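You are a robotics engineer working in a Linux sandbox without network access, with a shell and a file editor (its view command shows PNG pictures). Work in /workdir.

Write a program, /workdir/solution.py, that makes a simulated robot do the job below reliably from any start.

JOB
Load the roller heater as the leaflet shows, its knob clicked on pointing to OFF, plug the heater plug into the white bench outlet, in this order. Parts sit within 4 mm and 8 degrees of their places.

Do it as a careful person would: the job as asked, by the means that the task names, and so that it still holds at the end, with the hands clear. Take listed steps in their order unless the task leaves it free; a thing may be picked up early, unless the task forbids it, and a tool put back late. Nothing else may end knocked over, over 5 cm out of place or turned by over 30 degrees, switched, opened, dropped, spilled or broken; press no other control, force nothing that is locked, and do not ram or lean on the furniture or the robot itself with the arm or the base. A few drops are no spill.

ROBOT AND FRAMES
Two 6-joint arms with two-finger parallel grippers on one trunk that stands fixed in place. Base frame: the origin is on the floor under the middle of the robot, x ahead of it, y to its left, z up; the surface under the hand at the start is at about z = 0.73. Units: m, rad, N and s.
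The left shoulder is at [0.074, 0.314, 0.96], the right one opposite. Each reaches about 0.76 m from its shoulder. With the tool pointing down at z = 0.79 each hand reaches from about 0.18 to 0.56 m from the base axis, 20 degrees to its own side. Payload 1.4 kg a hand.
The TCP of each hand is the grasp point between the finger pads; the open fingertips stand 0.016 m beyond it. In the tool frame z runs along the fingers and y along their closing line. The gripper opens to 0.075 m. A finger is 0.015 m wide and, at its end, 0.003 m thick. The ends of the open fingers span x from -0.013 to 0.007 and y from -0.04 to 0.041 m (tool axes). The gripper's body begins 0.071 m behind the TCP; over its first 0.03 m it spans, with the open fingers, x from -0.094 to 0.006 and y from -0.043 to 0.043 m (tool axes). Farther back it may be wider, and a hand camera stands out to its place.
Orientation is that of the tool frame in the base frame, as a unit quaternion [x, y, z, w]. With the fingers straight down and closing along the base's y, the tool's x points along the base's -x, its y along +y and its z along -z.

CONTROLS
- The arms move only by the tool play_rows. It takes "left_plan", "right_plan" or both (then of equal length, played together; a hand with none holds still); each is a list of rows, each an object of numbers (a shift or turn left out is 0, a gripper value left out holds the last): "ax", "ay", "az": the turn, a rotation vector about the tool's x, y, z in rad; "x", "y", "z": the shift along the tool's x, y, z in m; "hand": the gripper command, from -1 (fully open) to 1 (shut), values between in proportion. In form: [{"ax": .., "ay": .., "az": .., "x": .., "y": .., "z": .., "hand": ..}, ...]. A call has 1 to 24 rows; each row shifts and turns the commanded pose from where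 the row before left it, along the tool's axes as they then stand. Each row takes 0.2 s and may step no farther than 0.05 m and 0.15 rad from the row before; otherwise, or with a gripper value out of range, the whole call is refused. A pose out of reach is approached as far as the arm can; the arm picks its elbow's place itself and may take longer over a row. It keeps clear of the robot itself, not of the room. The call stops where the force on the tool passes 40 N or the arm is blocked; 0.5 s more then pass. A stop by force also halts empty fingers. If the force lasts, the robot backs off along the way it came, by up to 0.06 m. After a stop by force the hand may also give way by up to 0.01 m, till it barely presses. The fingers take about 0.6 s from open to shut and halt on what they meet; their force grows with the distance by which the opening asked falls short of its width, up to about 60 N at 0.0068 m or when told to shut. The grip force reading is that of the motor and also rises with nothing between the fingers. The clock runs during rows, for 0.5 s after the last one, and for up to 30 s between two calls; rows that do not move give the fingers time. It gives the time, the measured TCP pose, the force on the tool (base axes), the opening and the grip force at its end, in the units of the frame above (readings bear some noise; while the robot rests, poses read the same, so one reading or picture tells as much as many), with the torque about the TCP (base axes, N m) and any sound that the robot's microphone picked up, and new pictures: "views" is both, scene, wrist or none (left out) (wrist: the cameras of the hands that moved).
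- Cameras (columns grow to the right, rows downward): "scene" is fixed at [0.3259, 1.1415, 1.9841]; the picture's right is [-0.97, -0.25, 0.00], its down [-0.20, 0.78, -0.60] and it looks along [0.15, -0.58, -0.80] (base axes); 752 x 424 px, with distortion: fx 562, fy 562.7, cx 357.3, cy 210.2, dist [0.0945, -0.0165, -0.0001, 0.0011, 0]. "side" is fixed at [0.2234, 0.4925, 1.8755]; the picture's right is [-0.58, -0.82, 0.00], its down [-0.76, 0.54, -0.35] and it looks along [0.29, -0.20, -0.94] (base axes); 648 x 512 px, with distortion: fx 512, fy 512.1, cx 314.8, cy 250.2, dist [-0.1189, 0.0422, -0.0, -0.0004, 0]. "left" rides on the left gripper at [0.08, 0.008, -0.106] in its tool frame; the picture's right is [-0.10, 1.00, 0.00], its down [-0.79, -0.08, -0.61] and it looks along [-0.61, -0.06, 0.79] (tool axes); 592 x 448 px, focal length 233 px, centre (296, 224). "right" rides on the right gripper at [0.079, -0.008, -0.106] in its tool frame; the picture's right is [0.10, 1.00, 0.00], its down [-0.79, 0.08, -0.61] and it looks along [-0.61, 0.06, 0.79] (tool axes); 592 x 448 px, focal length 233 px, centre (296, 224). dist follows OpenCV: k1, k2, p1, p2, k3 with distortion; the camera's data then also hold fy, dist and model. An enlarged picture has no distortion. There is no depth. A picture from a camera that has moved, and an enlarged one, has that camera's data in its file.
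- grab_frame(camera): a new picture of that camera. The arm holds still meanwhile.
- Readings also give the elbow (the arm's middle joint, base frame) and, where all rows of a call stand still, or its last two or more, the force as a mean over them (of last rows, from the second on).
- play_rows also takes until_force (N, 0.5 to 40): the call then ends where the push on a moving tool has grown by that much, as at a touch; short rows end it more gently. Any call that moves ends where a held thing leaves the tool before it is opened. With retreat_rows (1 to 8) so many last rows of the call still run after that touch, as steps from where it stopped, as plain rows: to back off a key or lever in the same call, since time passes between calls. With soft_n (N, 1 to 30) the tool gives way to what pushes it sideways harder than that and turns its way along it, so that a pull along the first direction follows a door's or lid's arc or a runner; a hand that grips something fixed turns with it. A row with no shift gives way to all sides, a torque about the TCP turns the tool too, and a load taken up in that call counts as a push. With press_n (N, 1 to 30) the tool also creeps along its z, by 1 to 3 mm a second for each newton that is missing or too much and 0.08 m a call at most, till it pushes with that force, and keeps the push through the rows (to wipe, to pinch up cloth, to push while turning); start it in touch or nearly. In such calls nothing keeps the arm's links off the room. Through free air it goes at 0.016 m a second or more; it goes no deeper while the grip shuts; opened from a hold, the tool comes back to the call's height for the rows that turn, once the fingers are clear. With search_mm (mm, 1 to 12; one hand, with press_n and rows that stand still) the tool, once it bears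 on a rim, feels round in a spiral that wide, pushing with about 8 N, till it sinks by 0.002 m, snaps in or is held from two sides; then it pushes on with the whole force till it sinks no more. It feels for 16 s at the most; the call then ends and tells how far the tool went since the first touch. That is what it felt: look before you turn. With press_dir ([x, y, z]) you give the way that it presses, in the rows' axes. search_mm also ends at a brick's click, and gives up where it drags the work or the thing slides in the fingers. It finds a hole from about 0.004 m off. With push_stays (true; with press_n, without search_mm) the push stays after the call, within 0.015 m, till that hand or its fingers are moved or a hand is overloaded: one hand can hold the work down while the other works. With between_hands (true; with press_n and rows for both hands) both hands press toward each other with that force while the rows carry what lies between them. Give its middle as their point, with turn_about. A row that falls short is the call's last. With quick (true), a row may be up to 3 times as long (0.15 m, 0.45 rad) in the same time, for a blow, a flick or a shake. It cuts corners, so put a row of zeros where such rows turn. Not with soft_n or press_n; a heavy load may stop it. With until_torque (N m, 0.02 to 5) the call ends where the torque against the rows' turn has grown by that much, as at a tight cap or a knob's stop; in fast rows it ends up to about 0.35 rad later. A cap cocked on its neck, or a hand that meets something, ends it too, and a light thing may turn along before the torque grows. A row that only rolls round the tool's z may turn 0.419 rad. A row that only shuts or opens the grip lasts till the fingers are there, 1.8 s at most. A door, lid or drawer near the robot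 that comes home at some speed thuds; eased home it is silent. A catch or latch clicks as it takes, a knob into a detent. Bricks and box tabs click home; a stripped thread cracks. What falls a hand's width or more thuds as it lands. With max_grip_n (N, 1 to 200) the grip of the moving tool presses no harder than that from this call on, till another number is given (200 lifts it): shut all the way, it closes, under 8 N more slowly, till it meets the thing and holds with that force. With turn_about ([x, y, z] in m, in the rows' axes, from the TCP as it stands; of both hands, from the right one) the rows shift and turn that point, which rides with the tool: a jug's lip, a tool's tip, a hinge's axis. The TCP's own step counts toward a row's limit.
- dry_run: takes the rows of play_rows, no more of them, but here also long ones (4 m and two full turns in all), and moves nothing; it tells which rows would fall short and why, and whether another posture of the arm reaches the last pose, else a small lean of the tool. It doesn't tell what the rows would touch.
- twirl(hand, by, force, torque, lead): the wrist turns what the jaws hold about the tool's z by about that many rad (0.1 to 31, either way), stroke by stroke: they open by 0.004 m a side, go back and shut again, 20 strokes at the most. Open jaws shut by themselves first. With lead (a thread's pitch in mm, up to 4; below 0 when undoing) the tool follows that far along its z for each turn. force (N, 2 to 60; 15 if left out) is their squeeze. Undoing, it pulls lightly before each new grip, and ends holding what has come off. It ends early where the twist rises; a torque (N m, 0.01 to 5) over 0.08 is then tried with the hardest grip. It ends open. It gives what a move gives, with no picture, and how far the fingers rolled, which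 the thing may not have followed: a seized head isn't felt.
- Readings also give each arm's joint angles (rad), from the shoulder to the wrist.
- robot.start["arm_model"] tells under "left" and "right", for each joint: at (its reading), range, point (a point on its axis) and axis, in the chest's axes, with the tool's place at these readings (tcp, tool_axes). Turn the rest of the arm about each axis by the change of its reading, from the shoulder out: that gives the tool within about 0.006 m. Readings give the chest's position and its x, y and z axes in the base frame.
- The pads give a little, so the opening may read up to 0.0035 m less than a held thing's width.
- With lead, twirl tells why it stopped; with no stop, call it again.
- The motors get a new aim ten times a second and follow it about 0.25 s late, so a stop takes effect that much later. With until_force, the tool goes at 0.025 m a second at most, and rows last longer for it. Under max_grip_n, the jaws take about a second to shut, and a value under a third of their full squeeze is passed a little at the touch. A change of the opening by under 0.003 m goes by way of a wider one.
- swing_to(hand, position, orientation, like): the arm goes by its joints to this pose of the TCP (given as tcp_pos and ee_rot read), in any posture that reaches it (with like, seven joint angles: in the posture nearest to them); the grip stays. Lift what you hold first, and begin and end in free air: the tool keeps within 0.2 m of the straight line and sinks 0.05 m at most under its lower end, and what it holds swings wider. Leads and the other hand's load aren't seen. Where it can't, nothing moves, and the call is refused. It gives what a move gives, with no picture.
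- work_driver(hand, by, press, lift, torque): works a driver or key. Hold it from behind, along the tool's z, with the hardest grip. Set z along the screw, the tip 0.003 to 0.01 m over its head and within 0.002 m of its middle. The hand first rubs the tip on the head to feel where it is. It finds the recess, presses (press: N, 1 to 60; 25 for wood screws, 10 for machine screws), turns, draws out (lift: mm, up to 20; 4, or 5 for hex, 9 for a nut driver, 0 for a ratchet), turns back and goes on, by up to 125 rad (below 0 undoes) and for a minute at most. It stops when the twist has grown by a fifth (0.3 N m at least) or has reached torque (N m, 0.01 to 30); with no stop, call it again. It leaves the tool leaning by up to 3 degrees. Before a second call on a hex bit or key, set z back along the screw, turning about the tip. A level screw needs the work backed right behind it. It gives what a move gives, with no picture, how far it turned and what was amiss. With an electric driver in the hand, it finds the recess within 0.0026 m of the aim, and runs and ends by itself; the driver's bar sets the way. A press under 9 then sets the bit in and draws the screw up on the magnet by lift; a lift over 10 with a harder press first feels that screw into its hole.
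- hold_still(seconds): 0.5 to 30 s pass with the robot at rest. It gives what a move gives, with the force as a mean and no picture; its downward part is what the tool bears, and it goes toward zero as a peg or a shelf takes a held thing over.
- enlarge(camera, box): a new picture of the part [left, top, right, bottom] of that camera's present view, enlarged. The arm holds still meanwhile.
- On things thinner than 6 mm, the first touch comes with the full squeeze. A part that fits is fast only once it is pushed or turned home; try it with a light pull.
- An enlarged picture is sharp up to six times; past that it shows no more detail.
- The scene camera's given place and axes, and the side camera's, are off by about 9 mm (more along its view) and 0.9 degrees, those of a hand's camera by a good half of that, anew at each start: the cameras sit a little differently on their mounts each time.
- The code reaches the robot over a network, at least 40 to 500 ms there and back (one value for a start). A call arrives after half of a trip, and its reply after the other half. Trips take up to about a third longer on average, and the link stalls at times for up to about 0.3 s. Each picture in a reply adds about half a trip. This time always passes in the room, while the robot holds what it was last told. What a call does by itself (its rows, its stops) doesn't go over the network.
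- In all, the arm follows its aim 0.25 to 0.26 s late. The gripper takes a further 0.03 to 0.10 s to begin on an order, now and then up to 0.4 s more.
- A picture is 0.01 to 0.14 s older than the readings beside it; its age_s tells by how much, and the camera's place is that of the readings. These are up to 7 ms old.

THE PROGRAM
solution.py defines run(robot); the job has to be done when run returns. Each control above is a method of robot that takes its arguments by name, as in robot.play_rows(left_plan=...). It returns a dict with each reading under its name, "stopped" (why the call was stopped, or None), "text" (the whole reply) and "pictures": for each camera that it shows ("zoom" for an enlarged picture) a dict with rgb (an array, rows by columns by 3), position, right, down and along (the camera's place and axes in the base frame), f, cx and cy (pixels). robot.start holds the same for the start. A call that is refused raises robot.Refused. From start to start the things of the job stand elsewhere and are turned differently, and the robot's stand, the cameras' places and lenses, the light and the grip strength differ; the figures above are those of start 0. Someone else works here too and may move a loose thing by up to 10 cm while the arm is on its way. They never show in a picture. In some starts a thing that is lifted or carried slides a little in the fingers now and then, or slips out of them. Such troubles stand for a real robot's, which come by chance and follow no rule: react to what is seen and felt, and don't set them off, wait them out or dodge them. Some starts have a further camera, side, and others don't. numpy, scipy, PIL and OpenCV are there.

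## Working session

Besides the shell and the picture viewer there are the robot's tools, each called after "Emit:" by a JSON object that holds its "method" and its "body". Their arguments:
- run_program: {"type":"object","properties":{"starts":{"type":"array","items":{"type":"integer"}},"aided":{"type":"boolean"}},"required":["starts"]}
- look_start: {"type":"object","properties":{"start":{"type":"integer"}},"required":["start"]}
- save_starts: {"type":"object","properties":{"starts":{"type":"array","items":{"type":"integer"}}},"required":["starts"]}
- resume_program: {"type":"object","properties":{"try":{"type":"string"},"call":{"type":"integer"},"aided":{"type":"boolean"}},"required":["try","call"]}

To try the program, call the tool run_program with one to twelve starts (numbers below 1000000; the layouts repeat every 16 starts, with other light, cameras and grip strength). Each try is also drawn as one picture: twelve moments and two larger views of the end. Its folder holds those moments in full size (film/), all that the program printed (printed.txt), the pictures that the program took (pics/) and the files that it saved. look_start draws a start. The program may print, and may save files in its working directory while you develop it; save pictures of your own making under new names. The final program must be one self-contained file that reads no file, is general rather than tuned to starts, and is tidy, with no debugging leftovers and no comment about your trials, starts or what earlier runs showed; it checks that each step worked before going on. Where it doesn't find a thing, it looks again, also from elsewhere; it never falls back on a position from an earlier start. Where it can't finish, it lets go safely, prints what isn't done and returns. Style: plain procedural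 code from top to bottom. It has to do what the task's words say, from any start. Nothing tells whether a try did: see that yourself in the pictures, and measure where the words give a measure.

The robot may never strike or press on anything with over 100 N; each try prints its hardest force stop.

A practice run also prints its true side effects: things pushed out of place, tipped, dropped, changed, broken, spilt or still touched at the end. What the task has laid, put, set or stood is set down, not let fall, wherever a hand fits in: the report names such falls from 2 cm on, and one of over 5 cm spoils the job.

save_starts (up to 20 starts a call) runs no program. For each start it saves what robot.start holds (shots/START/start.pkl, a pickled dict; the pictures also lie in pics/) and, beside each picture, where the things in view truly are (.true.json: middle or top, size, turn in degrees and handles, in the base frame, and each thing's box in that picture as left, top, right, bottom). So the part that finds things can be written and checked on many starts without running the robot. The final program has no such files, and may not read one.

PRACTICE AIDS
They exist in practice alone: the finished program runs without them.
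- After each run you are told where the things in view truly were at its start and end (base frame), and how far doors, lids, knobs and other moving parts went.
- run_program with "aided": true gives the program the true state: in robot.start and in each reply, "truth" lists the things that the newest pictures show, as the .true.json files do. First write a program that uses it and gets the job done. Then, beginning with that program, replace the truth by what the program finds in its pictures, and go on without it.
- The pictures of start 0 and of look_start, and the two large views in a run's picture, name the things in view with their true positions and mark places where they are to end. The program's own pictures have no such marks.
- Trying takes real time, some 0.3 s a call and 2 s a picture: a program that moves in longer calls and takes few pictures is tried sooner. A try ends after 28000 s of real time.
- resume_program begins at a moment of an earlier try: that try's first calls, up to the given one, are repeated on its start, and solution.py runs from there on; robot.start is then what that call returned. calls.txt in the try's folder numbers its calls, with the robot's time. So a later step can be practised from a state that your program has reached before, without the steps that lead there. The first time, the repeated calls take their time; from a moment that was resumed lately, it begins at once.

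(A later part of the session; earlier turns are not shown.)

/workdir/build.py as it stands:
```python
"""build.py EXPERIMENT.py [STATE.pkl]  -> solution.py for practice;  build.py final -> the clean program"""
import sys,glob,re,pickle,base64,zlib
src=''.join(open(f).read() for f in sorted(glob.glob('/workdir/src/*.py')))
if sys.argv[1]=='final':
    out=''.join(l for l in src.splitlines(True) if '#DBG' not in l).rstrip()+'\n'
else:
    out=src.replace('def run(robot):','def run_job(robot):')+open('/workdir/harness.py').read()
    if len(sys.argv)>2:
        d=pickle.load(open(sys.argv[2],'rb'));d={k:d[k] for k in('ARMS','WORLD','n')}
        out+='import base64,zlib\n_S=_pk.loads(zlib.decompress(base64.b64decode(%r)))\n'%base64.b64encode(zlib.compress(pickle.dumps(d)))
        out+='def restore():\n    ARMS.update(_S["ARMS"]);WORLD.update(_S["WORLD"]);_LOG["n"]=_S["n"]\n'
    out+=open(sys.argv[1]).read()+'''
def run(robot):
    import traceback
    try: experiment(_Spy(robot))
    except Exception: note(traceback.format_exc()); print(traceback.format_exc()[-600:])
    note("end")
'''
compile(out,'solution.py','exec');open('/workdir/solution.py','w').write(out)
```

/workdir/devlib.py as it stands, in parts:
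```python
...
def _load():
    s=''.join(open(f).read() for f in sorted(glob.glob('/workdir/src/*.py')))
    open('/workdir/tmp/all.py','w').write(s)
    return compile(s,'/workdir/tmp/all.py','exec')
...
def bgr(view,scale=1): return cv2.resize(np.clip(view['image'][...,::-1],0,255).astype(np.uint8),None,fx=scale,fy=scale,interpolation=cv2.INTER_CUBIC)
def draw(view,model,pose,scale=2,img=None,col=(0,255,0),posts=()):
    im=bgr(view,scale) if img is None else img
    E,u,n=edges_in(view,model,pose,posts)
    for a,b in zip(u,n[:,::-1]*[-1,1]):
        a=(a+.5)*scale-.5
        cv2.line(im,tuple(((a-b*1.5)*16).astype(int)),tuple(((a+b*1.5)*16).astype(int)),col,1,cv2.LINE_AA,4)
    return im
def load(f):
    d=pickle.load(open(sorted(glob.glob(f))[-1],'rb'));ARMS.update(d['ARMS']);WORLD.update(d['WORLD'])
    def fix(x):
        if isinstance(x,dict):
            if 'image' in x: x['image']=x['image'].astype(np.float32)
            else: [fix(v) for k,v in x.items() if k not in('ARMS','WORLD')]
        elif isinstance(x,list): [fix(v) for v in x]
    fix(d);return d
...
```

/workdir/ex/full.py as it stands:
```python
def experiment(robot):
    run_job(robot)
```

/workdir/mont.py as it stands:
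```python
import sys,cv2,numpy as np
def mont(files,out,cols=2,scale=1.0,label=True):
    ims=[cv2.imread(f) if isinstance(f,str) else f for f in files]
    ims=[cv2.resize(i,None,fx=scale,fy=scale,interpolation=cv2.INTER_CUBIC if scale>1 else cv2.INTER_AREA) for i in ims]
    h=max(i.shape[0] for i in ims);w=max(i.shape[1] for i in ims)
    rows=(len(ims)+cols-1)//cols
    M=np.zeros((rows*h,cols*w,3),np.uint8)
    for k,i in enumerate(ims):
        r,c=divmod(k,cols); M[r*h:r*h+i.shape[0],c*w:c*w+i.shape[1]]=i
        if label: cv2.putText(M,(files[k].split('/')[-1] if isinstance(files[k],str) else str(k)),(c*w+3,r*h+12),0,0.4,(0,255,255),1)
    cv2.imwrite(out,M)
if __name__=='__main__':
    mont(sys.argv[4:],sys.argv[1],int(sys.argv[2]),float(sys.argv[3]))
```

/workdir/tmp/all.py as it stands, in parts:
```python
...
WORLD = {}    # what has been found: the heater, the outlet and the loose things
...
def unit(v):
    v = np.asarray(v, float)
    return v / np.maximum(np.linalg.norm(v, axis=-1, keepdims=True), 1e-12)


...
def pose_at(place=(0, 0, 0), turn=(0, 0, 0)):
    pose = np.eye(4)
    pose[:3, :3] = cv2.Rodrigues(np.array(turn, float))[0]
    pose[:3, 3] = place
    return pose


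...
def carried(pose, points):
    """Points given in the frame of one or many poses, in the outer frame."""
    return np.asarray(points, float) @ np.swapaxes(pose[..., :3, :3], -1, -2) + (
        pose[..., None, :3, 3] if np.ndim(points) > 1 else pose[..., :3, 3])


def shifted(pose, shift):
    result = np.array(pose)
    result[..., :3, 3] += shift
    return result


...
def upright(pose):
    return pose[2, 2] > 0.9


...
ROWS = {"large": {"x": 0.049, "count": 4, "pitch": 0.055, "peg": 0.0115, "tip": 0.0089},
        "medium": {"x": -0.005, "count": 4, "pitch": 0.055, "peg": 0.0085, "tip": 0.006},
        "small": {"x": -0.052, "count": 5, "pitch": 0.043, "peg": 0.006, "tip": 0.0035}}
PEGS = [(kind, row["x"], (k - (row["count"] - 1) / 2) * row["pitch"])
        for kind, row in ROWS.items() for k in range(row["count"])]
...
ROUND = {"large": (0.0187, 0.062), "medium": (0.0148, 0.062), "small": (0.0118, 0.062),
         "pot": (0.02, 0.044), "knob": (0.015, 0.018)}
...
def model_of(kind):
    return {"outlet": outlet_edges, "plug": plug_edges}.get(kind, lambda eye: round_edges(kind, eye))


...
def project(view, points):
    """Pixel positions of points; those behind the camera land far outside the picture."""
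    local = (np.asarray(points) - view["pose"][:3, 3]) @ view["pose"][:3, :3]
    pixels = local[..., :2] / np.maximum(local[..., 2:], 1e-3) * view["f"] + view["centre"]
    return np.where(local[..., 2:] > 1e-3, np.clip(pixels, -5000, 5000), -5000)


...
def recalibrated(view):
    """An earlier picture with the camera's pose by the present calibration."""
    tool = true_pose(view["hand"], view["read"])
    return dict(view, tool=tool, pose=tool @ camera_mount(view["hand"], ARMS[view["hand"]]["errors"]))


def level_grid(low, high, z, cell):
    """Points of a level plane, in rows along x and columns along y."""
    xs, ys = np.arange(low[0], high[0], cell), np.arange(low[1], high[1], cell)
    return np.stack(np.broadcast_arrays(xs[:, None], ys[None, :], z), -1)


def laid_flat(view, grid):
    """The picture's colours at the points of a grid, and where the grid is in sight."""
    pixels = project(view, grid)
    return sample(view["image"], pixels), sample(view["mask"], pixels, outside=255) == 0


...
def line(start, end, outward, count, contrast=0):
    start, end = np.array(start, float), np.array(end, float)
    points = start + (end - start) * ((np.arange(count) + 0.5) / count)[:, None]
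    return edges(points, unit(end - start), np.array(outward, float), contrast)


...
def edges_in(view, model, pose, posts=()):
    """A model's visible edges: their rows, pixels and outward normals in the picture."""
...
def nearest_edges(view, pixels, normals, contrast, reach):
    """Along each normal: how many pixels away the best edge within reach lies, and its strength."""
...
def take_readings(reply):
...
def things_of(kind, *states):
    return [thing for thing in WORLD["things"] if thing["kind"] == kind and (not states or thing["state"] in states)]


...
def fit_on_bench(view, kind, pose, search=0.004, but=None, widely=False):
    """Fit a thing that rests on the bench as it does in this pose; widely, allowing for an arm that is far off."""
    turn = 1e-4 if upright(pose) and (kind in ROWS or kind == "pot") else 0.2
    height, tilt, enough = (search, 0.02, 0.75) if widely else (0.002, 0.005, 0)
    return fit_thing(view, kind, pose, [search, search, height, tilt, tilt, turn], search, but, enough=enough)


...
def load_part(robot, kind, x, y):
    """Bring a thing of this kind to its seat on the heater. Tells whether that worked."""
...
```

View /workdir/runs/038_start414/film.png

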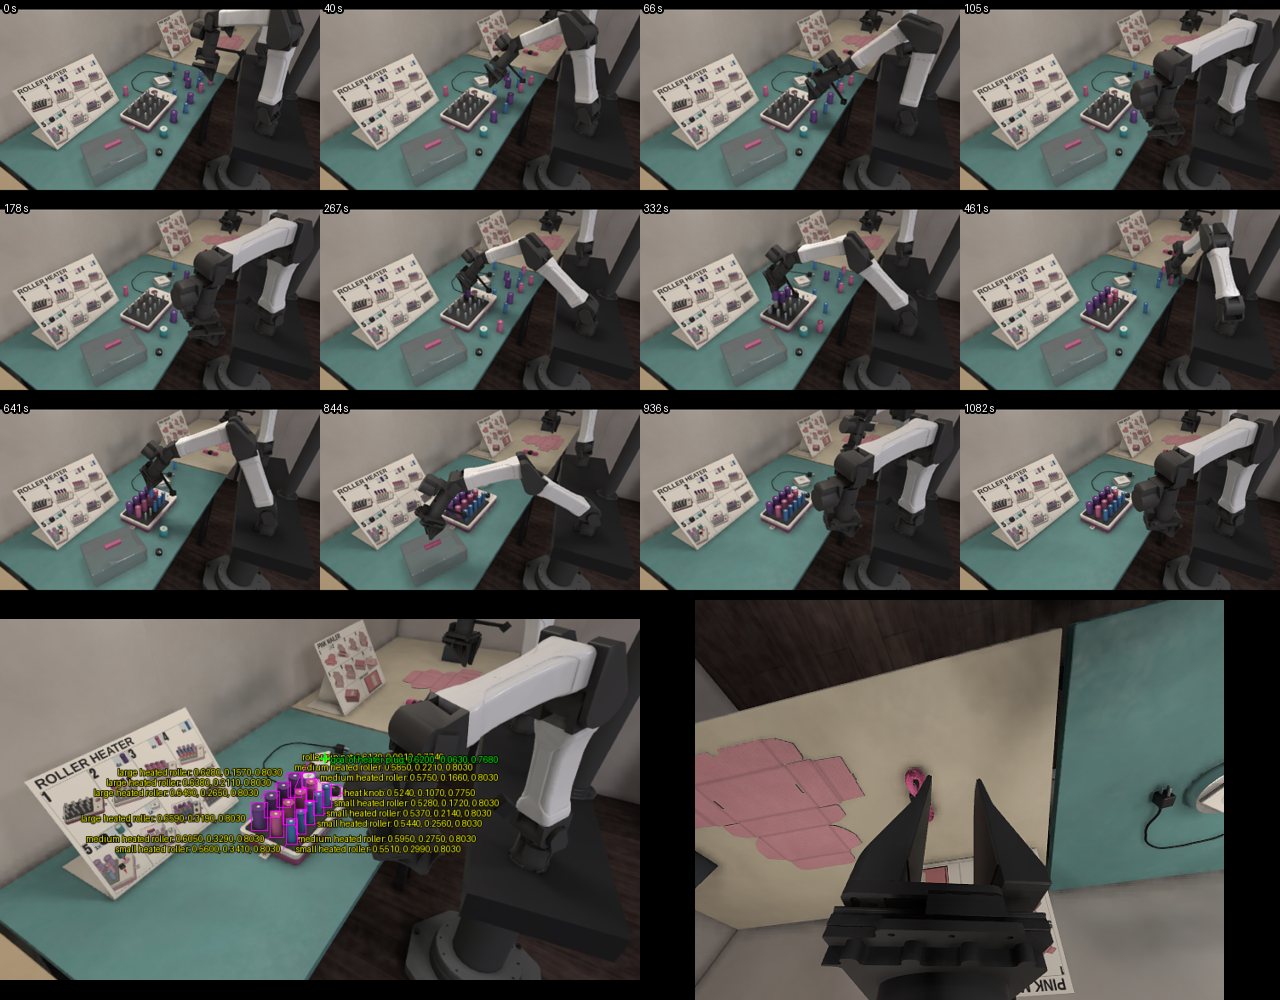

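```bash
cd /workdir && for r in 038_start407 037_start327 037_start322; do echo == $r; grep -n -E " lost |left the tool|relay|search" runs/$r/log.txt | grep -v resync | cut -c1-190 | head -24; done; cat > t67.py <<'EOF'
exec(open('devlib.py').read())
ims=[]
for f in ['runs/038_start412/d0366_load.pkl','runs/038_start412/d0376_sits.pkl']:
    d=load(f);v=d['view']
    ims.append(bgr(v,1.2)[::-1,::-1]);ims.append(draw(v,model_of(d['kind']),d['pose'],1.2)[::-1,::-1])
cv2.imwrite('m.png',np.vstack([np.hstack(ims[:2]),np.hstack(ims[2:])]))
EOF
python t67.py
```

```text
== 038_start407
167: 533.2 #270 c68   text: heard: thud | stopped in row 13 (left hand): the held thing left the tool; the commanded pose is now the measured one
168: 533.2 #270 c68 lost left small 0.0003 [0.49 0.06 0.91]
170: 533.2 #270 c68 search ['small'] left [0.49 0.06] 0
173: 537.9 #274 c68 search ['small'] left [0.49 0.06] 40
174: 543.1 #277 c70 search ['small'] left [0.49 0.06] -40
175: 550.1 #280 c70 search ['small'] left (0.38, 0.08) 25
176: 556.2 #283 c71 search ['small'] left (0.79, 0.08) 25
177: 561.8 #286 c72 search ['small'] left (0.8, 0.33) 25
178: 566.9 #289 c73 search ['small'] left (0.34, 0.33) 25
179: 573.2 #292 c73 search ['small'] left (0.46, 0.45) 25
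180: 577.7 #295 c74 search ['small'] left (0.46, 0.66) 25
181: 582.5 #298 c75 search ['small'] left (0.68, 0.7) 25
182: 587.6 #301 c75 search ['small'] right (0.42, -0.22) 25
183: 598.1 #305 c76 search ['small'] right (0.7, -0.22) 25
184: 603.5 #308 c77 search ['small'] right (0.66, -0.02) 25
185: 608.5 #311 c78 search ['small'] right (0.33, 0.02) 25
186: 614.8 #314 c79 search ['small'] left (0.38, 0.08) -25
187: 629.1 #319 c80 search ['small'] left (0.79, 0.08) -25
188: 635.2 #322 c80 search ['small'] left (0.8, 0.33) -25
189: 640.2 #325 c81 search ['small'] left (0.34, 0.33) -25
190: 646.2 #328 c82 search ['small'] left (0.46, 0.45) -25
191: 651.1 #331 c83 search ['small'] left (0.46, 0.66) -25
192: 656.3 #334 c84 search ['small'] left (0.68, 0.7) -25
193: 660.9 #337 c84 search ['small'] right (0.42, -0.22) -25
== 037_start327
15: 141.8 #85 c29 search ['small'] left (0.38, 0.08) 25
16: 167.8 #89 c30 search ['small'] left (0.79, 0.08) 25
17: 173.0 #92 c30 search ['small'] left (0.8, 0.33) 25
18: 177.2 #95 c31 search ['small'] left (0.34, 0.33) 25
19: 182.9 #98 c32 search ['small'] left (0.46, 0.45) 25
20: 187.4 #101 c33 search ['small'] left (0.46, 0.66) 25
21: 191.5 #104 c34 search ['small'] left (0.68, 0.7) 25
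22: 196.2 #107 c34 search ['small'] right (0.42, -0.22) 25
23: 206.0 #111 c36 search ['small'] right (0.7, -0.22) 25
24: 211.4 #114 c37 search ['small'] right (0.66, -0.02) 25
25: 215.9 #117 c38 search ['small'] right (0.33, 0.02) 25
26: 221.6 #120 c39 search ['small'] left (0.38, 0.08) -25
27: 235.1 #125 c40 search ['small'] left (0.79, 0.08) -25
28: 240.8 #128 c40 search ['small'] left (0.8, 0.33) -25
29: 245.1 #131 c41 search ['small'] left (0.34, 0.33) -25
30: 250.6 #134 c42 search ['small'] left (0.46, 0.45) -25
31: 255.1 #137 c43 search ['small'] left (0.46, 0.66) -25
32: 259.7 #140 c44 search ['small'] left (0.68, 0.7) -25
33: 264.1 #143 c45 search ['small'] right (0.42, -0.22) -25
40: 298.9 #158 c50 lost left large 0.0003 [0.38 0.23 0.83]
41: 298.9 #158 c50 search ['large'] left [0.38 0.23] 0
116: 461.4 #252 c68 lost left medium 0.0001 [0.44 0.41 0.82]
117: 461.4 #252 c68 search ['medium', 'pot', 'knob'] left [0.44 0.41] 0
118: 465.3 #255 c69 search ['pot'] left [0.44 0.41] 40
== 037_start322
25: 201.0 #97 c32 lost left large 0.0001 [0.4  0.11 0.84]
26: 201.0 #97 c32 search ['large', 'medium', 'small'] left [0.4  0.11] 0
50: 256.9 #127 c39   text: stopped in row 8 (left hand): the held thing left the tool; the commanded pose is now the measured one
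51: 256.9 #127 c39 lost left large 0.0 [0.36 0.05 0.9 ]
53: 256.9 #127 c39 search ['large', 'medium'] left [0.36 0.05] 0
92: 340.7 #174 c47 relay -7.9434 right (array([0.42, 0.06, 0.73]), array([-0.,  0.,  1.]))
131: 460.9 #230 c56 lost left medium 0.0 [0.39 0.38 0.83]
132: 460.9 #230 c56 search ['medium', 'knob'] left [0.39 0.38] 0
200: 613.8 #313 c86 relay -1.0474 right (array([0.42, 0.06, 0.73]), array([-0.,  0.,  1.]))
235: 728.7 #362 c95 lost left small 0.0 [0.43 0.2  0.82]
236: 728.7 #362 c95 search ['small'] left [0.43 0.2 ] 0
328: 941.5 #477 c114 relay -1.5215 left (array([0.42, 0.3 , 0.73]), array([-0.,  0.,  1.]))
335: 965.5 #488 c115 lost left knob 0.0 [0.47 0.45 0.8 ]
336: 965.5 #488 c115 search ['knob'] left [0.47 0.45] 0
338: 969.7 #491 c117 relay -1.389 left (array([0.42, 0.3 , 0.73]), array([-0.,  0.,  1.]))
367:1050.4 #529 c122 lost left pot 0.0 [0.48 0.65 0.79]
368:1050.4 #529 c122 search ['pot'] left [0.48 0.65] 0
398:1123.7 #568 c126 lost left cover 0.0 [0.63 0.55 0.89]
399:1123.7 #568 c126 search ['cover'] left [0.63 0.55] 0
```

View /workdir/m.png

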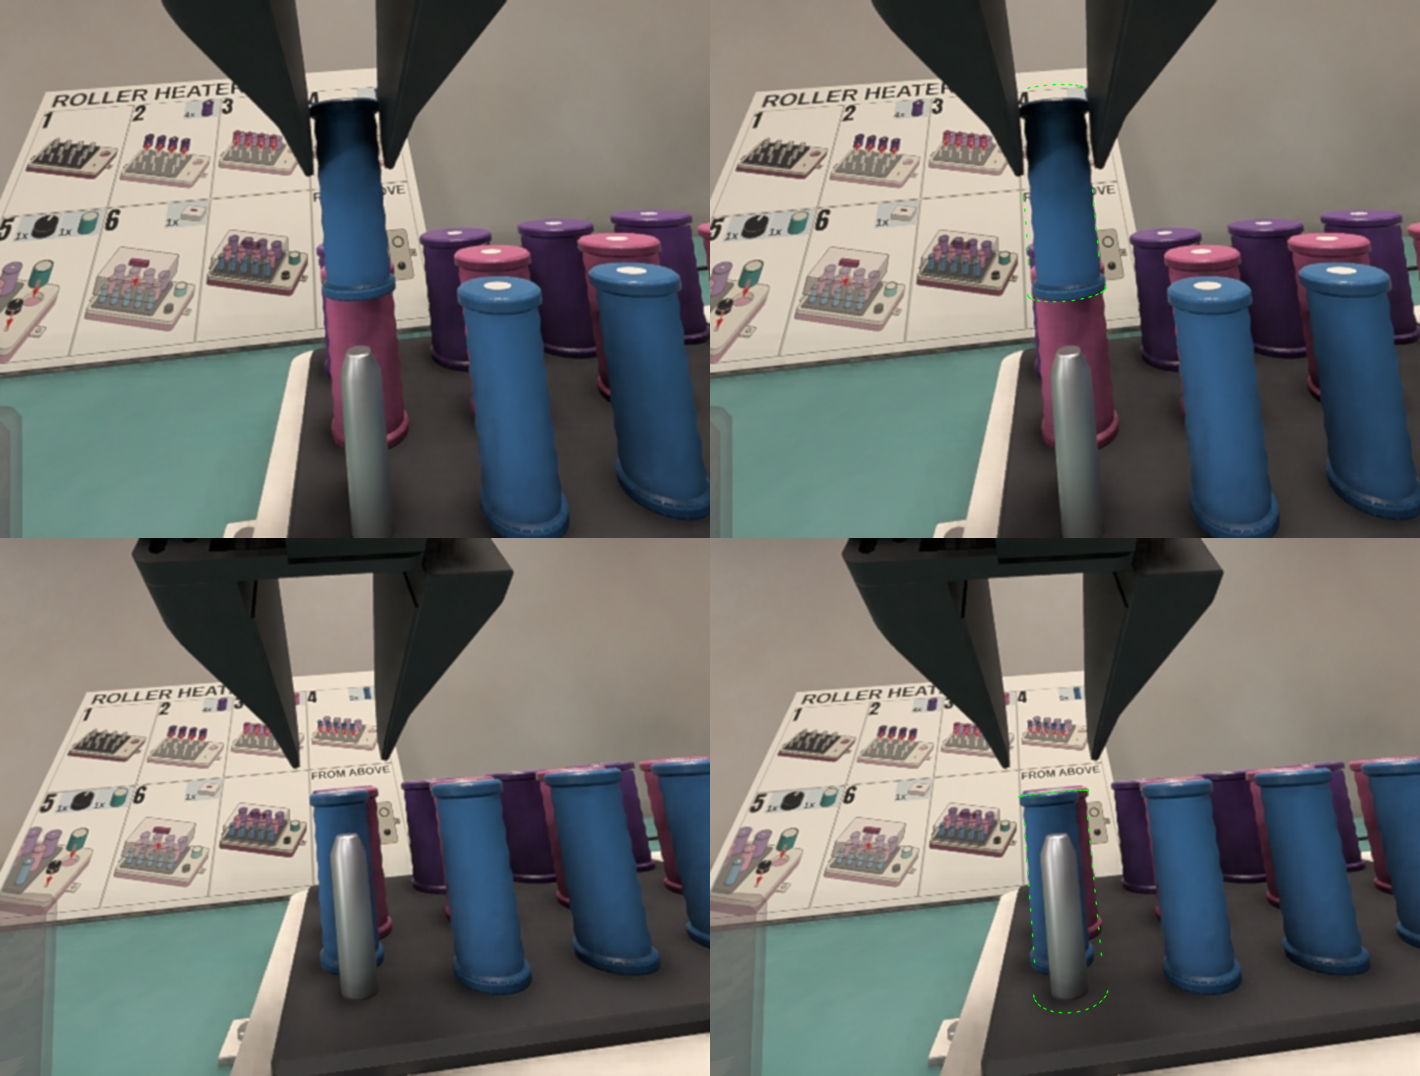

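```bash
cd /workdir && awk '{n=substr($2,2)+0} n>=346 && n<=353' runs/038_start412/log.txt | cut -c1-160; cat > t67.py <<'EOF'
exec(open('devlib.py').read())
ims=[]
for f in ['runs/038_start412/d0353_hover.pkl','runs/038_start412/d0356_hover.pkl']:
    d=load(f);v=d['view']
    c=project(v,carried(d['pose'],(0,0,.03)))
    im=draw(v,model_of(d['kind']),d['pose'],3)
    im=draw(v,model_of(d['kind']),pose_at((.553,-.211,.73)),3,im,(0,0,255))
    x,y=(c*3).astype(int)
    ims.append(im[max(y-250,0):max(y-250,0)+500,x-250:x+250][::-1,::-1])
    print(v['pose'][:3,3],d['pose'][:3,3])
cv2.imwrite('m.png',np.hstack(ims))
EOF
python t67.py
```

```text
 667.5 #349 c85 heater 0.8065 [-0.48 -0.7   0.27  0.35  1.48 -2.52]
 667.5 #349 c85 sits 0.9355 [-0.64  0.11  0.38  2.77  4.49 -0.1 ]
 667.5 #349 c86 load_part small -2.0789
 667.5 #349 c86 approach left small [ 548.   -207.86  730.  ] -2.0789 62.0206
 676.4 #353 c86 hover 0.6458 [-10.99  11.07  -0.06]
 676.4 #353 c87 approach left small [ 537.01 -196.78  730.  ] -1.8784 57.8794
[ 0.468 -0.102  0.816] [ 0.537 -0.197  0.73 ]
[ 0.456 -0.091  0.822] [ 0.539 -0.198  0.73 ]
```

View /workdir/m.png

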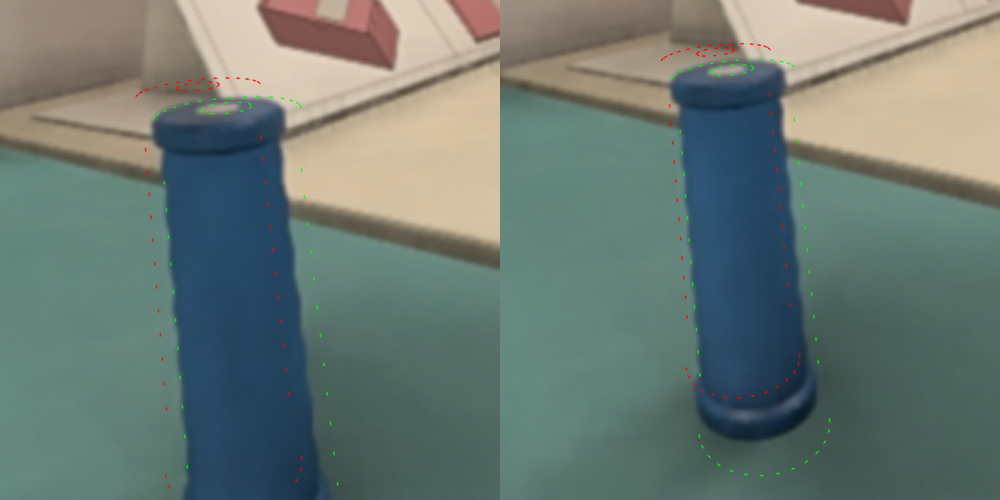

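```bash
cd /workdir && for r in 038_start407 037_start327 037_start322 036_start322 036_start327; do echo == $r; awk '/ lost /{print substr($0,1,90); w=1} w&&/ approach | relay /{print "     ",substr($0,1,130); if($4=="approach")w=0}' runs/$r/log.txt; done; cat > t68.py <<'EOF'
exec(open('devlib.py').read())
d=load('runs/038_start414/d*_survey.pkl')
views=[recalibrated(v) for v in d['views'] if v]
g=level_grid((-0.45,-0.75),(0.45,0.75),0,0.002)
grid=carried(WORLD['heater'],g.reshape(-1,3)).reshape(g.shape)
best=np.zeros(g.shape[:2]);out=np.zeros(g.shape,np.float32)
for v in views:
    c,seen=laid_flat(v,grid);s=grid-v['pose'][:3,3];q=seen*(-s[...,2])/np.linalg.norm(s,axis=-1)**3
    out[q>best]=c[q>best];best=np.maximum(best,q)
im=np.ascontiguousarray(np.clip(out[...,::-1],0,255).astype(np.uint8)[::-1,::-1])
im=cv2.resize(im,None,fx=1.6,fy=1.6)
for x in np.arange(-0.3,0.31,0.1):
    r=int((0.45-x)/0.002*1.6);cv2.line(im,(0,r),(40,r),(0,255,255));cv2.putText(im,'%.1f'%x,(42,r+4),0,.45,(0,255,255))
for y in np.arange(-0.6,0.61,0.2):
    c=int((0.75-y)/0.002*1.6);cv2.line(im,(c,0),(c,20),(0,255,255));cv2.putText(im,'%.1f'%y,(c-12,34),0,.45,(0,255,255))
cv2.imwrite('m.png',im)
EOF
python t68.py
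```

```text
== 038_start407
 533.2 #270 c68 lost left small 0.0003 [0.49 0.06 0.91]
       700.9 #355 c90 approach left small [476.83 -97.12 730.  ] -1.3689 33.9458
== 037_start327
 298.9 #158 c50 lost left large 0.0003 [0.38 0.23 0.83]
       302.7 #161 c53 approach left large [374.48 229.29 730.  ] -1.0164 37.9732
 461.4 #252 c68 lost left medium 0.0001 [0.44 0.41 0.82]
       469.7 #258 c71 approach left medium [441.43 409.62 730.  ] -0.9677 33.9149
 712.6 #404 c95 lost left small 0.0001 [ 0.46 -0.02  0.84]
       716.9 #407 c98 approach left small [455.77 -13.14 730.  ] -1.4693 33.9134
1023.9 #595 c124 lost left knob 0.0 [0.48 0.37 0.79]
      1027.8 #598 c125 approach left knob [478.76 365.06 730.  ] -0.5335 20.0035
1224.5 #712 c144 lost right plug 0.0 [ 0.6  -0.2   0.77]
      1228.8 #715 c145 approach right plug [ 597.29 -199.72  743.8 ] -0.2906 44.9877
== 037_start322
 201.0 #97 c32 lost left large 0.0001 [0.4  0.11 0.84]
       205.2 #100 c34 approach left large [399.34 113.32 730.  ] -0.9009 37.9494
 256.9 #127 c39 lost left large 0.0 [0.36 0.05 0.9 ]
       261.7 #131 c41 approach left large [441.53 -94.11 730.  ] -1.5244 38.0181
 460.9 #230 c56 lost left medium 0.0 [0.39 0.38 0.83]
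       464.8 #233 c58 approach left medium [391.76 376.96 730.  ] -0.993 33.9632
 728.7 #362 c95 lost left small 0.0 [0.43 0.2  0.82]
       732.9 #365 c98 approach left small [427.9  200.99 730.  ] -1.0683 33.915
 965.5 #488 c115 lost left knob 0.0 [0.47 0.45 0.8 ]
       969.7 #491 c117 relay -1.389 left (array([0.42, 0.3 , 0.73]), array([-0.,  0.,  1.]))
       969.7 #491 c117 approach left knob [467.7  447.22 730.  ] -2.5318 19.9931
1050.4 #529 c122 lost left pot 0.0 [0.48 0.65 0.79]
      1055.3 #532 c124 approach left pot [471.46 645.5  730.  ] -0.8784 46.0632
1123.7 #568 c126 lost left cover 0.0 [0.63 0.55 0.89]
      1127.9 #571 c127 approach left cover [629.85 549.78 730.  ] -1.873 43.9339
== 036_start322
 204.1 #97 c35 lost left large 0.0001 [0.4  0.11 0.84]
== 036_start327
 312.2 #164 c58 lost left large 0.0004 [0.41 0.29 0.82]
```

View /workdir/m.png

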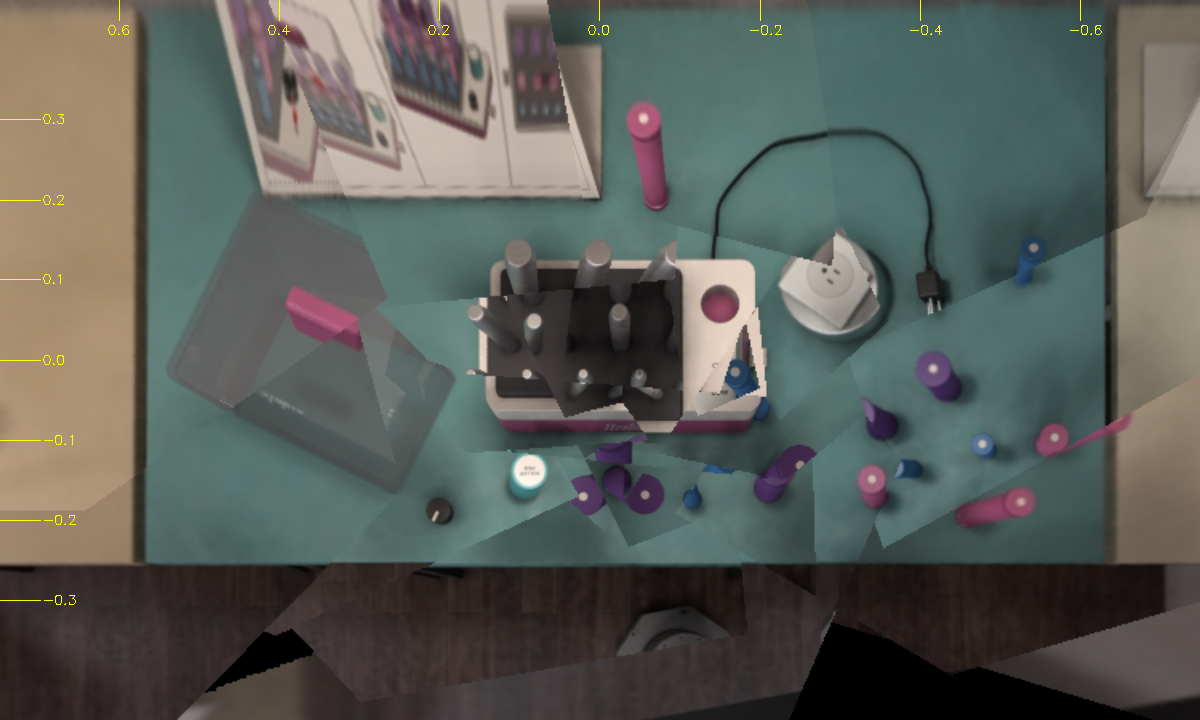

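```bash
cd /workdir && awk '{n=substr($2,2)+0} n>=337' runs/038_start407/log.txt | grep -E "approach|relay|search|hover|set down|load_part" | cut -c1-150 | head -40; grep -E "approach|relay|search|hover|set down" runs/037_start322/log.txt | awk '{n=substr($2,2)+0} n>=120 && n<=200' | cut -c1-150; ls runs/038_start407 | grep search | head -30 | tr '\n' ' '
```

```text
 660.9 #337 c84 search ['small'] right (0.42, -0.22) -25
 671.0 #341 c85 search ['small'] right (0.7, -0.22) -25
 676.2 #344 c86 search ['small'] right (0.66, -0.02) -25
 681.3 #347 c87 search ['small'] right (0.33, 0.02) -25
 686.9 #350 c87 search ['small'] left (0.38, 0.08) 0
 700.9 #355 c89 load_part small -1.3689
 700.9 #355 c90 approach left small [476.83 -97.12 730.  ] -1.3689 33.9458
 708.0 #358 c91 hover 1.0 [ 0.49 -0.84  0.92]
 739.9 #376 c92 load_part small -1.4693
 739.9 #376 c93 approach left small [ 417.12 -196.42  730.  ] -1.4693 38.0712
 748.1 #379 c93 hover 1.0 [-2.27  0.95  1.64]
 778.1 #396 c95 load_part small -1.6429
 778.1 #396 c95 approach left small [ 371.99 -269.69  730.  ] -1.6429 50.0058
 787.8 #400 c96 hover 1.0 [ 2.04 -0.22  2.  ]
 822.2 #419 c97 load_part small -3.4157
 822.2 #419 c99 relay -1.8779 left (array([0.42, 0.29, 0.73]), array([-0.,  0.,  1.]))
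 822.2 #419 c99 approach left small [385.91 -29.92 741.8 ] -1.8779 42.0049
 831.5 #422 c100 hover 0.9032 [0.15 0.34 0.46]
 853.5 #432 c100 set down [-0.83 -1.37  0.76  1.09 -0.47  1.83] [0.1 0.2 1.6]
 856.7 #434 c101 load_part small -1.3983
 856.7 #434 c103 approach left small [423.81 290.11 730.  ] -1.3983 34.0
 868.0 #438 c104 hover 0.9839 [-1.62  0.02  0.44]
 895.1 #454 c105 load_part knob -0.5717
 895.1 #454 c105 approach left knob [488.55 368.41 730.  ] -0.5717 20.0043
 900.1 #457 c106 hover 1.0 [ 0.32 -0.66 -1.2 ]
 928.6 #474 c108 load_part pot -0.8811
 928.6 #474 c109 approach left pot [580.98 434.67 730.  ] -0.8811 46.0535
 938.2 #477 c110 hover 0.8816 [-1.34 -0.5   0.03]
 967.6 #494 c111 load_part cover -3.3659
 967.6 #494 c114 relay -4.0003 left (array([0.4 , 0.29, 0.73]), array([-0.,  0.,  1.]))
 967.6 #494 c114 approach left cover [659.09 626.86 730.  ] -3.3659 55.9506
 979.0 #498 c114 hover 0.8706 [-0.19  0.46  1.1 ]
1012.6 #517 c116 approach right plug [ 605.15 -202.92  743.8 ] -0.2717 44.9942
1024.9 #521 c117 hover 0.91 [-2.8  -0.39 -1.76]
 245.7 #122 c39 hover 1.0 [ 0.05  0.16 -0.02]
 256.9 #127 c39 search ['large', 'medium'] left [0.36 0.05] 0
 261.7 #131 c41 approach left large [441.53 -94.11 730.  ] -1.5244 38.0181
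 267.9 #134 c42 hover 0.9677 [-2.22  0.02  0.5 ]
 297.6 #151 c44 approach left large [ 460.63 -192.68  730.  ] -1.6736 45.9888
 305.4 #154 c45 hover 1.0 [-1.37  0.29  0.75]
 340.7 #174 c47 relay -7.9434 right (array([0.42, 0.06, 0.73]), array([-0.,  0.,  1.]))
 340.7 #174 c48 approach right large [356.6    7.45 748.7 ] -7.9434 27.9883
 356.3 #179 c49 hover 0.7179 [0.77 0.12 0.34]
 385.1 #193 c49 set down [ 0.1   1.33 -0.83  7.57 -4.1   3.29] [-0.3 -0.3  0.6]
 388.0 #195 c51 approach left large [417.3   55.95 730.  ] -1.6388 42.0
 404.0 #200 c52 hover 0.9677 [1.54 3.91 0.3 ]
d0274_search.pkl d0277_search.pkl d0280_search.pkl d0283_search.pkl d0286_search.pkl d0289_search.pkl d0292_search.pkl d0295_search.pkl d0298_search.pkl d0301_search.pkl d0305_search.pkl d0308_search.pkl d0311_search.pkl d0314_search.pkl d0319_search.pkl d0322_search.pkl d0325_search.pkl d0328_search.pkl d0331_search.pkl d0334_search.pkl d0337_search.pkl d0341_search.pkl d0344_search.pkl d0347_search.pkl d0350_search.pkl d0355_search.pkl 
```

```bash
cd /workdir && cat ex/g2.py ex/drop.py; ls runs/038_start402 | grep -E "state|hover" | tr '\n' ' '; sed -n 213,219p runs/038_start402/calls.txt | cut -c1-300; ls runs/038_start402/pics | sed -n 60,80p | tr '\n' ' '
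```

```text
def experiment(robot):
    restore();take_readings(robot.start)
    th=min(things_of('medium'),key=lambda t:-t['pose'][0,3])
    g0=globals()["grip"]
    def grip2(robot,hand,force):
        v=look(robot,"left",tool_of("left")[:3,3],0.06);r=g0(robot,hand,force);w=look(robot,"left",tool_of("left")[:3,3],0.06)
        cv2.imwrite("m.png",np.hstack([cv2.resize(np.clip(x["image"][::-1,::-1,::-1],0,255).astype(np.uint8),(444,336)) for x in (v,w)]))
        return r
    globals()["grip"]=grip2
    relay(robot, th, WORLD["heater"] @ pose_at((ROWS["medium"]["x"], 0, SEAT_Z["medium"])))
def experiment(robot):
    rng=np.random.default_rng(int(abs(robot.start["pictures"]["left"]["rgb"].astype(float).sum())))
    take0=globals()["take"];done=set()
    def take2(robot,hand,thing,goal=None):
        ok=take0(robot,hand,thing,goal)
        if ok and thing["kind"] not in done and thing["pose"][0,3]<0.66:
            done.add(thing["kind"]);h=rng.uniform(0.015,0.07)
            move(robot,hand,raised(hand,tool_of(hand),tool_of(hand)[2,3]+h))
            note("text: DROP",thing["kind"],h,tool_of(hand)[:3,3])
            set_gap(robot,hand,0.075);robot.hold_still(seconds=0.5);grip(robot,hand,35);return False
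        return ok
    globals()["take"]=take2
    run_job(robot)
d0089_hover.pkl d0105_state.pkl d0108_hover.pkl d0111_hover.pkl d0129_state.pkl d0132_hover.pkl d0166_state.pkl d0169_hover.pkl d0188_state.pkl d0191_hover.pkl d0207_state.pkl d0210_hover.pkl d0338_hover.pkl d0354_state.pkl d0358_hover.pkl d0376_hover.pkl d0390_state.pkl 213 394.7 s play_rows
214 396.4 s play_rows
215 397.9 s play_rows
216 401.0 s play_rows
217 403.1 s play_rows
218 404.0 s swing_to
219 405.3 s hold_still
102_right.png 106_right.json 106_right.png 111_left.json 111_left.png 118_zoom.json 118_zoom.png 130_zoom.json 130_zoom.png 133_left.json 133_left.png 137_left.json 137_left.png 146_zoom.json 146_zoom.png 157_zoom.json 157_zoom.png 160_left.json 160_left.png 170_zoom.json 170_zoom.png 
```

```bash
cd /workdir && cat > ex/s1.py <<'EOF'
class _Fell(Exception): pass
def experiment(robot):
    restore();take_readings(robot.start)
    globals()["GRIP_FORCE"]=10
    def fell(hand): raise _Fell()
    globals()["note_fall"]=fell
    try:
        load_part(robot,*PEGS[5])
    except _Fell:
        ims=[]
        for k in range(4):
            ims.append(robot.grab_frame(camera="scene")["pictures"]["scene"]["rgb"][:,:,::-1])
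        cv2.imwrite("m.png",np.vstack([np.hstack(ims[:2]),np.hstack(ims[2:])]))
        robot.hold_still(seconds=4)
        print("fell")
EOF
python build.py ex/s1.py runs/038_start402/d0207_state.pkl; grep -c sits runs/038_start402/log.txt; awk '{n=substr($2,2)+0} n<=207' runs/038_start402/log.txt | grep -c sits
```

```text
7
5
```

Emit:
{"method": "resume_program", "body": {"try": "038_start402", "call": 207}}

```text
start 402: the program ran to its end; ended at 413 s after 18 calls; force stops 0; side effects: none; picture: runs/039_start402/film.png
truly, at the start (base frame, m): large heated roller middle [0.442, -0.094, 0.761], turned -117.0 degrees; large heated roller middle [0.344, 0.052, 0.761], turned -35.0 degrees; large heated roller middle [0.403, 0.113, 0.761], turned 99.0 degrees; large heated roller middle [0.461, -0.193, 0.761], turned -52.0 degrees; medium heated roller middle [0.359, -0.028, 0.761], turned 80.0 degrees; medium heated roller middle [0.507, -0.013, 0.761], turned 134.0 degrees; medium heated roller middle [0.632, -0.248, 0.761], turned 97.0 degrees; medium heated roller middle [0.395, 0.379, 0.761], turned -28.0 degrees; small heated roller middle [0.413, -0.28, 0.761], turned -171.0 degrees; small heated roller middle [0.34, -0.106, 0.761], turned 141.0 degrees; small heated roller middle [0.354, -0.178, 0.761], turned 53.0 degrees; small heated roller middle [0.431, 0.199, 0.761], turned 62.0 degrees; small heated roller middle [0.305, -0.133, 0.761], turned -156.0 degrees; roller pin pot middle [0.483, 0.654, 0.752], turned -117.0 degrees; clear roller cover middle [0.632, 0.551, 0.779], turned -104.0 degrees; heat knob middle [0.471, 0.447, 0.739], turned 125.0 degrees
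truly, at the end (base frame, m): large heated roller middle [0.648, 0.265, 0.803], turned -89.0 degrees; large heated roller middle [0.639, 0.212, 0.803], turned -26.0 degrees; large heated roller middle [0.628, 0.157, 0.803], turned 118.0 degrees; large heated roller middle [0.659, 0.32, 0.803], turned -22.0 degrees; medium heated roller middle [0.585, 0.221, 0.803], turned 127.0 degrees; medium heated roller middle [0.507, -0.013, 0.761], turned 134.0 degrees; medium heated roller middle [0.632, -0.248, 0.761], turned 97.0 degrees; medium heated roller middle [0.576, 0.166, 0.803], turned -48.0 degrees; small heated roller middle [0.413, -0.28, 0.761], turned -171.0 degrees; small heated roller middle [0.34, -0.106, 0.761], turned 141.0 degrees; small heated roller middle [0.354, -0.178, 0.761], turned 53.0 degrees; small heated roller middle [0.431, 0.199, 0.761], turned 62.0 degrees; small heated roller middle [0.305, -0.133, 0.761], turned -156.0 degrees; roller pin pot middle [0.483, 0.654, 0.752], turned -117.0 degrees; clear roller cover middle [0.632, 0.551, 0.779], turned -104.0 degrees; heat knob middle [0.471, 0.447, 0.739], turned 125.0 degrees
```

```bash
cd /workdir && cut -c1-170 runs/039_start402/log.txt; ls runs | tail -3
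```

```text
   0.0 #207 c2 load_part medium -1.0227
   0.0 #207 c3 approach left medium [357.77 -26.59 730.  ] -1.0227 33.9429
 385.8 #210 c4 hover 1.0 [-1.35 -1.37  0.25]
 390.0 #212 c4 settle left 0 [ 0.2   1.13 -3.87  5.12  5.17 -3.  ]
 391.7 #213 c4 settle left 1 [ 0.76  0.4  -1.4   2.17  4.46  2.06]
 394.3 #214 c4 grip 29.4 29.6 [-1.54 -0.42 -0.78 -4.89 -3.99 -6.81]
 394.3 #214 c4 tool_for -0.9165
 400.7 #217 c4 load 0.6977 [ -2.02  -0.12  -1.96  -1.19 -12.73   0.77] 28.8
 400.7 #217 c4 heater 0.68 [-0.42  0.73  0.42  3.02  3.89  1.88]
 402.5 #218 c4 settle left 0 [ 1.04  2.98 -2.12  3.05  5.88  7.74]
 404.2 #219 c4 settle left 1 [ 0.62 -0.47 -1.85  1.81 -2.25  3.48]
 405.7 #220 c4 lower 0.0335 [-0.71  0.18 37.2  -4.15  4.26 -2.06] [-0.6  0.   0.6]
 407.8 #221 c4 lower -0.001 [-0.9   0.37  1.73 -4.19  4.02 -1.15] [ 0.2 -0.1 -0.1]
 412.2 #225 c5 heater 0.7984 [-0.35  0.3   0.69  2.97  4.91 -0.69]
 412.2 #225 c5 sits 0.9194 [-0.59  0.47  0.36  0.93 -1.   -0.06]
 412.2 #225 c5 end
038_start413
038_start414
039_start402
```

```bash
cd /workdir && python build.py ex/full.py && cat > t69.py <<'EOF'
exec(open('devlib.py').read())
VERB=False
import collections
res=collections.defaultdict(list)
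for r in sorted(glob.glob('runs/03[578]_start*')):
    s=int(r.split('start')[1])
    for f in sorted(glob.glob(r+'/*_hover.pkl')):
        d=load(f);kind=d['kind'];v=d['view']
        if kind not in ROUND or not upright(d['pose']): continue
        th=min(things_of(kind),key=lambda t:np.linalg.norm((t['pose']-d['pose'])[:3,3]),default=None)
        p0,s0=fit_on_bench(v,kind,d['pose'],but=th)
        al=unit((d['pose']-v['pose'])[:3,3]*[1,1,0])
        fits=[fit_on_bench(v,kind,shifted(d['pose'],k*al),0.007,th,widely=True) for k in(-.02,-.01,0,.01,.02)]
        p1,s1=max(fits,key=lambda x:x[1])
        top=carried(d['pose'],(0,0,ROUND[kind][1]));el=np.degrees(np.arcsin(unit(v['pose'][:3,3]-top)[2]))
        res[kind].append((s0,s1,np.linalg.norm((p1-d['pose'])[:3,3])*1e3,el))
        if s0<0.75 or res[kind][-1][2]>3: print(f[5:],kind,'%.2f %.2f'%(s0,s1),((p1-d['pose'])[:3,3]*1e3).round(1),'el %.0f'%el)
for k,a in res.items(): print(k,len(a),np.percentile(a,(2,10,50,90),axis=0).T.round(2).tolist())
EOF
python t69.py
```

```text
035_start304/d0187_hover.pkl medium 0.92 0.98 [ 3.   0.1 -1.5] el 32
035_start308/d0322_hover.pkl small 0.90 0.98 [-2.7  3.6  1.8] el 25
035_start313/d0127_hover.pkl large 0.90 1.00 [-2.2  2.4  1.6] el 34
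035_start313/d0204_hover.pkl medium 0.97 0.98 [ 1.2 -2.8 -1.5] el 34
035_start313/d0243_hover.pkl medium 0.94 0.98 [-2.8  2.4  2. ] el 35
035_start318/d0093_hover.pkl medium 0.76 0.85 [ 1.7 -3.8 -0.6] el 11
035_start318/d0320_hover.pkl small 0.77 0.81 [-3.1  2.2  2.1] el 35
035_start319/d0090_hover.pkl medium 0.61 0.61 [ 0.9  0.  -0.2] el 20
035_start319/d0233_hover.pkl medium 0.92 0.94 [ 2.7 -1.2 -1.7] el 35
035_start319/d0370_hover.pkl knob 1.00 0.97 [ 1.3 -0.5 -2.7] el 55
037_start322/d0223_hover.pkl medium 0.94 0.98 [ 2.6  0.4 -1.6] el 36
037_start327/d0261_hover.pkl medium 0.95 0.98 [ 3.1  1.1 -1.4] el 31
037_start327/d0410_hover.pkl small 0.97 1.00 [-4.2 -0.7  2.1] el 31
037_start327/d0547_hover.pkl small 0.85 1.00 [-2.5  4.5  1.6] el 19
038_start401/d0089_hover.pkl large 0.68 0.70 [ 1.9 -0.1 -0.8] el 28
038_start401/d0261_hover.pkl medium 0.97 1.00 [ 2.1 -2.1 -1.3] el 32
038_start401/d0337_hover.pkl small 0.84 0.94 [ 3.9 -1.7 -2.8] el 36
038_start402/d0108_hover.pkl large 0.08 0.29 [ 18.5 -26.7  16.8] el 29
038_start403/d0255_hover.pkl small 0.95 0.98 [ 3.5 -2.4 -2.3] el 32
038_start404/d0127_hover.pkl large 0.84 1.00 [-2.7  1.5  1.5] el 33
038_start404/d0325_hover.pkl small 0.89 1.00 [-2.3  3.1  1.6] el 26
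038_start406/d0129_hover.pkl large 0.89 0.94 [-1.5  3.   1.2] el 29
038_start406/d0254_hover.pkl medium 0.97 1.00 [-1.6  3.1  1.8] el 33
038_start406/d0296_hover.pkl small 0.94 0.97 [-3.   3.1  1.7] el 26
038_start406/d0314_hover.pkl small 0.89 0.94 [-2.9  4.3  1.6] el 18
038_start407/d0184_hover.pkl medium 0.92 0.97 [ 2.  -2.  -1.2] el 32
038_start407/d0202_hover.pkl medium 0.97 1.00 [ 2.1 -2.1 -1.4] el 32
038_start408/d0187_hover.pkl medium 0.97 0.98 [-2.3  2.9  1.9] el 32
038_start408/d0231_hover.pkl medium 0.95 0.98 [-3.6 -0.8  1.6] el 30
038_start408/d0250_hover.pkl medium 0.98 1.00 [-2.3  2.5  1.6] el 31
038_start408/d0272_hover.pkl small 0.90 0.94 [-4.5  0.9  2.6] el 32
038_start408/d0308_hover.pkl small 0.95 0.98 [ 3.5 -2.  -2. ] el 32
038_start408/d0350_hover.pkl small 0.97 1.00 [-3.2  4.1  2.1] el 24
038_start410/d0115_hover.pkl medium 0.90 0.94 [-4.3 -0.4  1.2] el 19
038_start411/d0112_hover.pkl large 0.79 1.00 [-2.1  3.3  1.9] el 30
038_start411/d0188_hover.pkl medium 0.90 0.98 [ 3.3  0.6 -1.7] el 34
038_start411/d0205_hover.pkl medium 0.98 0.98 [-2.   2.   1.4] el 34
038_start411/d0294_hover.pkl small 0.92 1.00 [ 3.6 -2.4 -2.4] el 34
038_start412/d0353_hover.pkl small 0.65 0.98 [ 10.3 -11.9  -3.1] el 12
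038_start412/d0356_hover.pkl small 0.55 1.00 [ 7.6 -8.2 -2.4] el 12
038_start413/d0152_hover.pkl large 0.82 1.00 [-1.8  3.6  1.8] el 29
038_start413/d0238_hover.pkl medium 0.97 0.98 [-2.9  2.   1.8] el 32
038_start413/d0256_hover.pkl medium 0.95 0.97 [-2.1  2.9  1.9] el 32
038_start413/d0273_hover.pkl medium 0.90 1.00 [-1.1  3.6  2. ] el 32
038_start413/d0302_hover.pkl small 0.90 0.97 [ 4.1 -2.5 -2.7] el 32
038_start413/d0363_hover.pkl small 0.95 1.00 [-1.3  4.6  2.7] el 32
038_start413/d0383_hover.pkl small 0.94 0.98 [-3.2  4.2  1.6] el 19
038_start414/d0109_hover.pkl large 0.14 0.37 [ 8.8 -4.1  0.3] el 29
038_start414/d0205_hover.pkl medium 0.95 0.97 [ 2.  -2.8 -1.6] el 32
038_start414/d0279_hover.pkl small 0.69 0.73 [ 0.9 -3.7 -2.2] el 33
038_start414/d0402_hover.pkl pot 0.74 0.86 [ 0.8  0.2 -0.3] el 28
large 92 [[0.58, 0.91, 0.98, 1.0], [0.64, 0.94, 1.0, 1.0], [0.07, 0.1, 0.15, 0.77], [11.26, 22.02, 29.55, 34.23]]
medium 93 [[0.76, 0.9, 0.97, 1.0], [0.84, 0.94, 0.98, 1.0], [0.05, 0.11, 0.29, 3.79], [11.26, 29.62, 33.13, 35.32]]
small 106 [[0.7, 0.9, 1.0, 1.0], [0.86, 0.96, 1.0, 1.0], [0.09, 0.12, 0.21, 4.92], [12.51, 24.68, 32.88, 35.37]]
knob 21 [[0.96, 0.97, 1.0, 1.0], [0.96, 0.99, 1.0, 1.0], [0.03, 0.04, 0.22, 1.41], [51.43, 52.56, 53.81, 55.51]]
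pot 21 [[0.74, 0.77, 0.87, 0.91], [0.82, 0.84, 0.88, 0.92], [0.12, 0.13, 0.29, 0.55], [26.94, 27.71, 28.86, 30.86]]
```

```bash
cd /workdir && cat > t70.py <<'EOF'
exec(open('devlib.py').read())
VERB=False
rng=np.random.default_rng(1)
ims={k:[] for k in ROWS}
fs=sorted(glob.glob('runs/038_start4*/*_load.pkl'));rng.shuffle(fs)
for f in fs:
    d=load(f);kind=d['kind'];v=d['view']
    if kind not in ROWS or len(ims[kind])>=4: continue
    rows,px,nr=edges_in(v,model_of(kind),d['pose'])
    away,st=nearest_edges(v,px,nr,rows[:,9],1.5)
    im=bgr(v,2)
    for p,a,s in zip(px,away,st):
        cv2.circle(im,tuple(((p+.5)*2).astype(int)),1,(0,255,0) if abs(a)<.8 and s>2 else (0,0,255) if s>2 else (0,255,255),-1)
    x,y=(project(v,carried(d['pose'],(0,0,.031)))*2).astype(int)
    im=np.pad(im,((300,300),(300,300),(0,0)))[y+300-220:y+300+220,x+300-150:x+300+150][::-1,::-1]
    ims[kind].append(im)
cv2.imwrite('m.png',np.vstack([np.hstack(ims[k]) for k in ROWS]))
EOF
python t70.py
```

```text
(no output)
```

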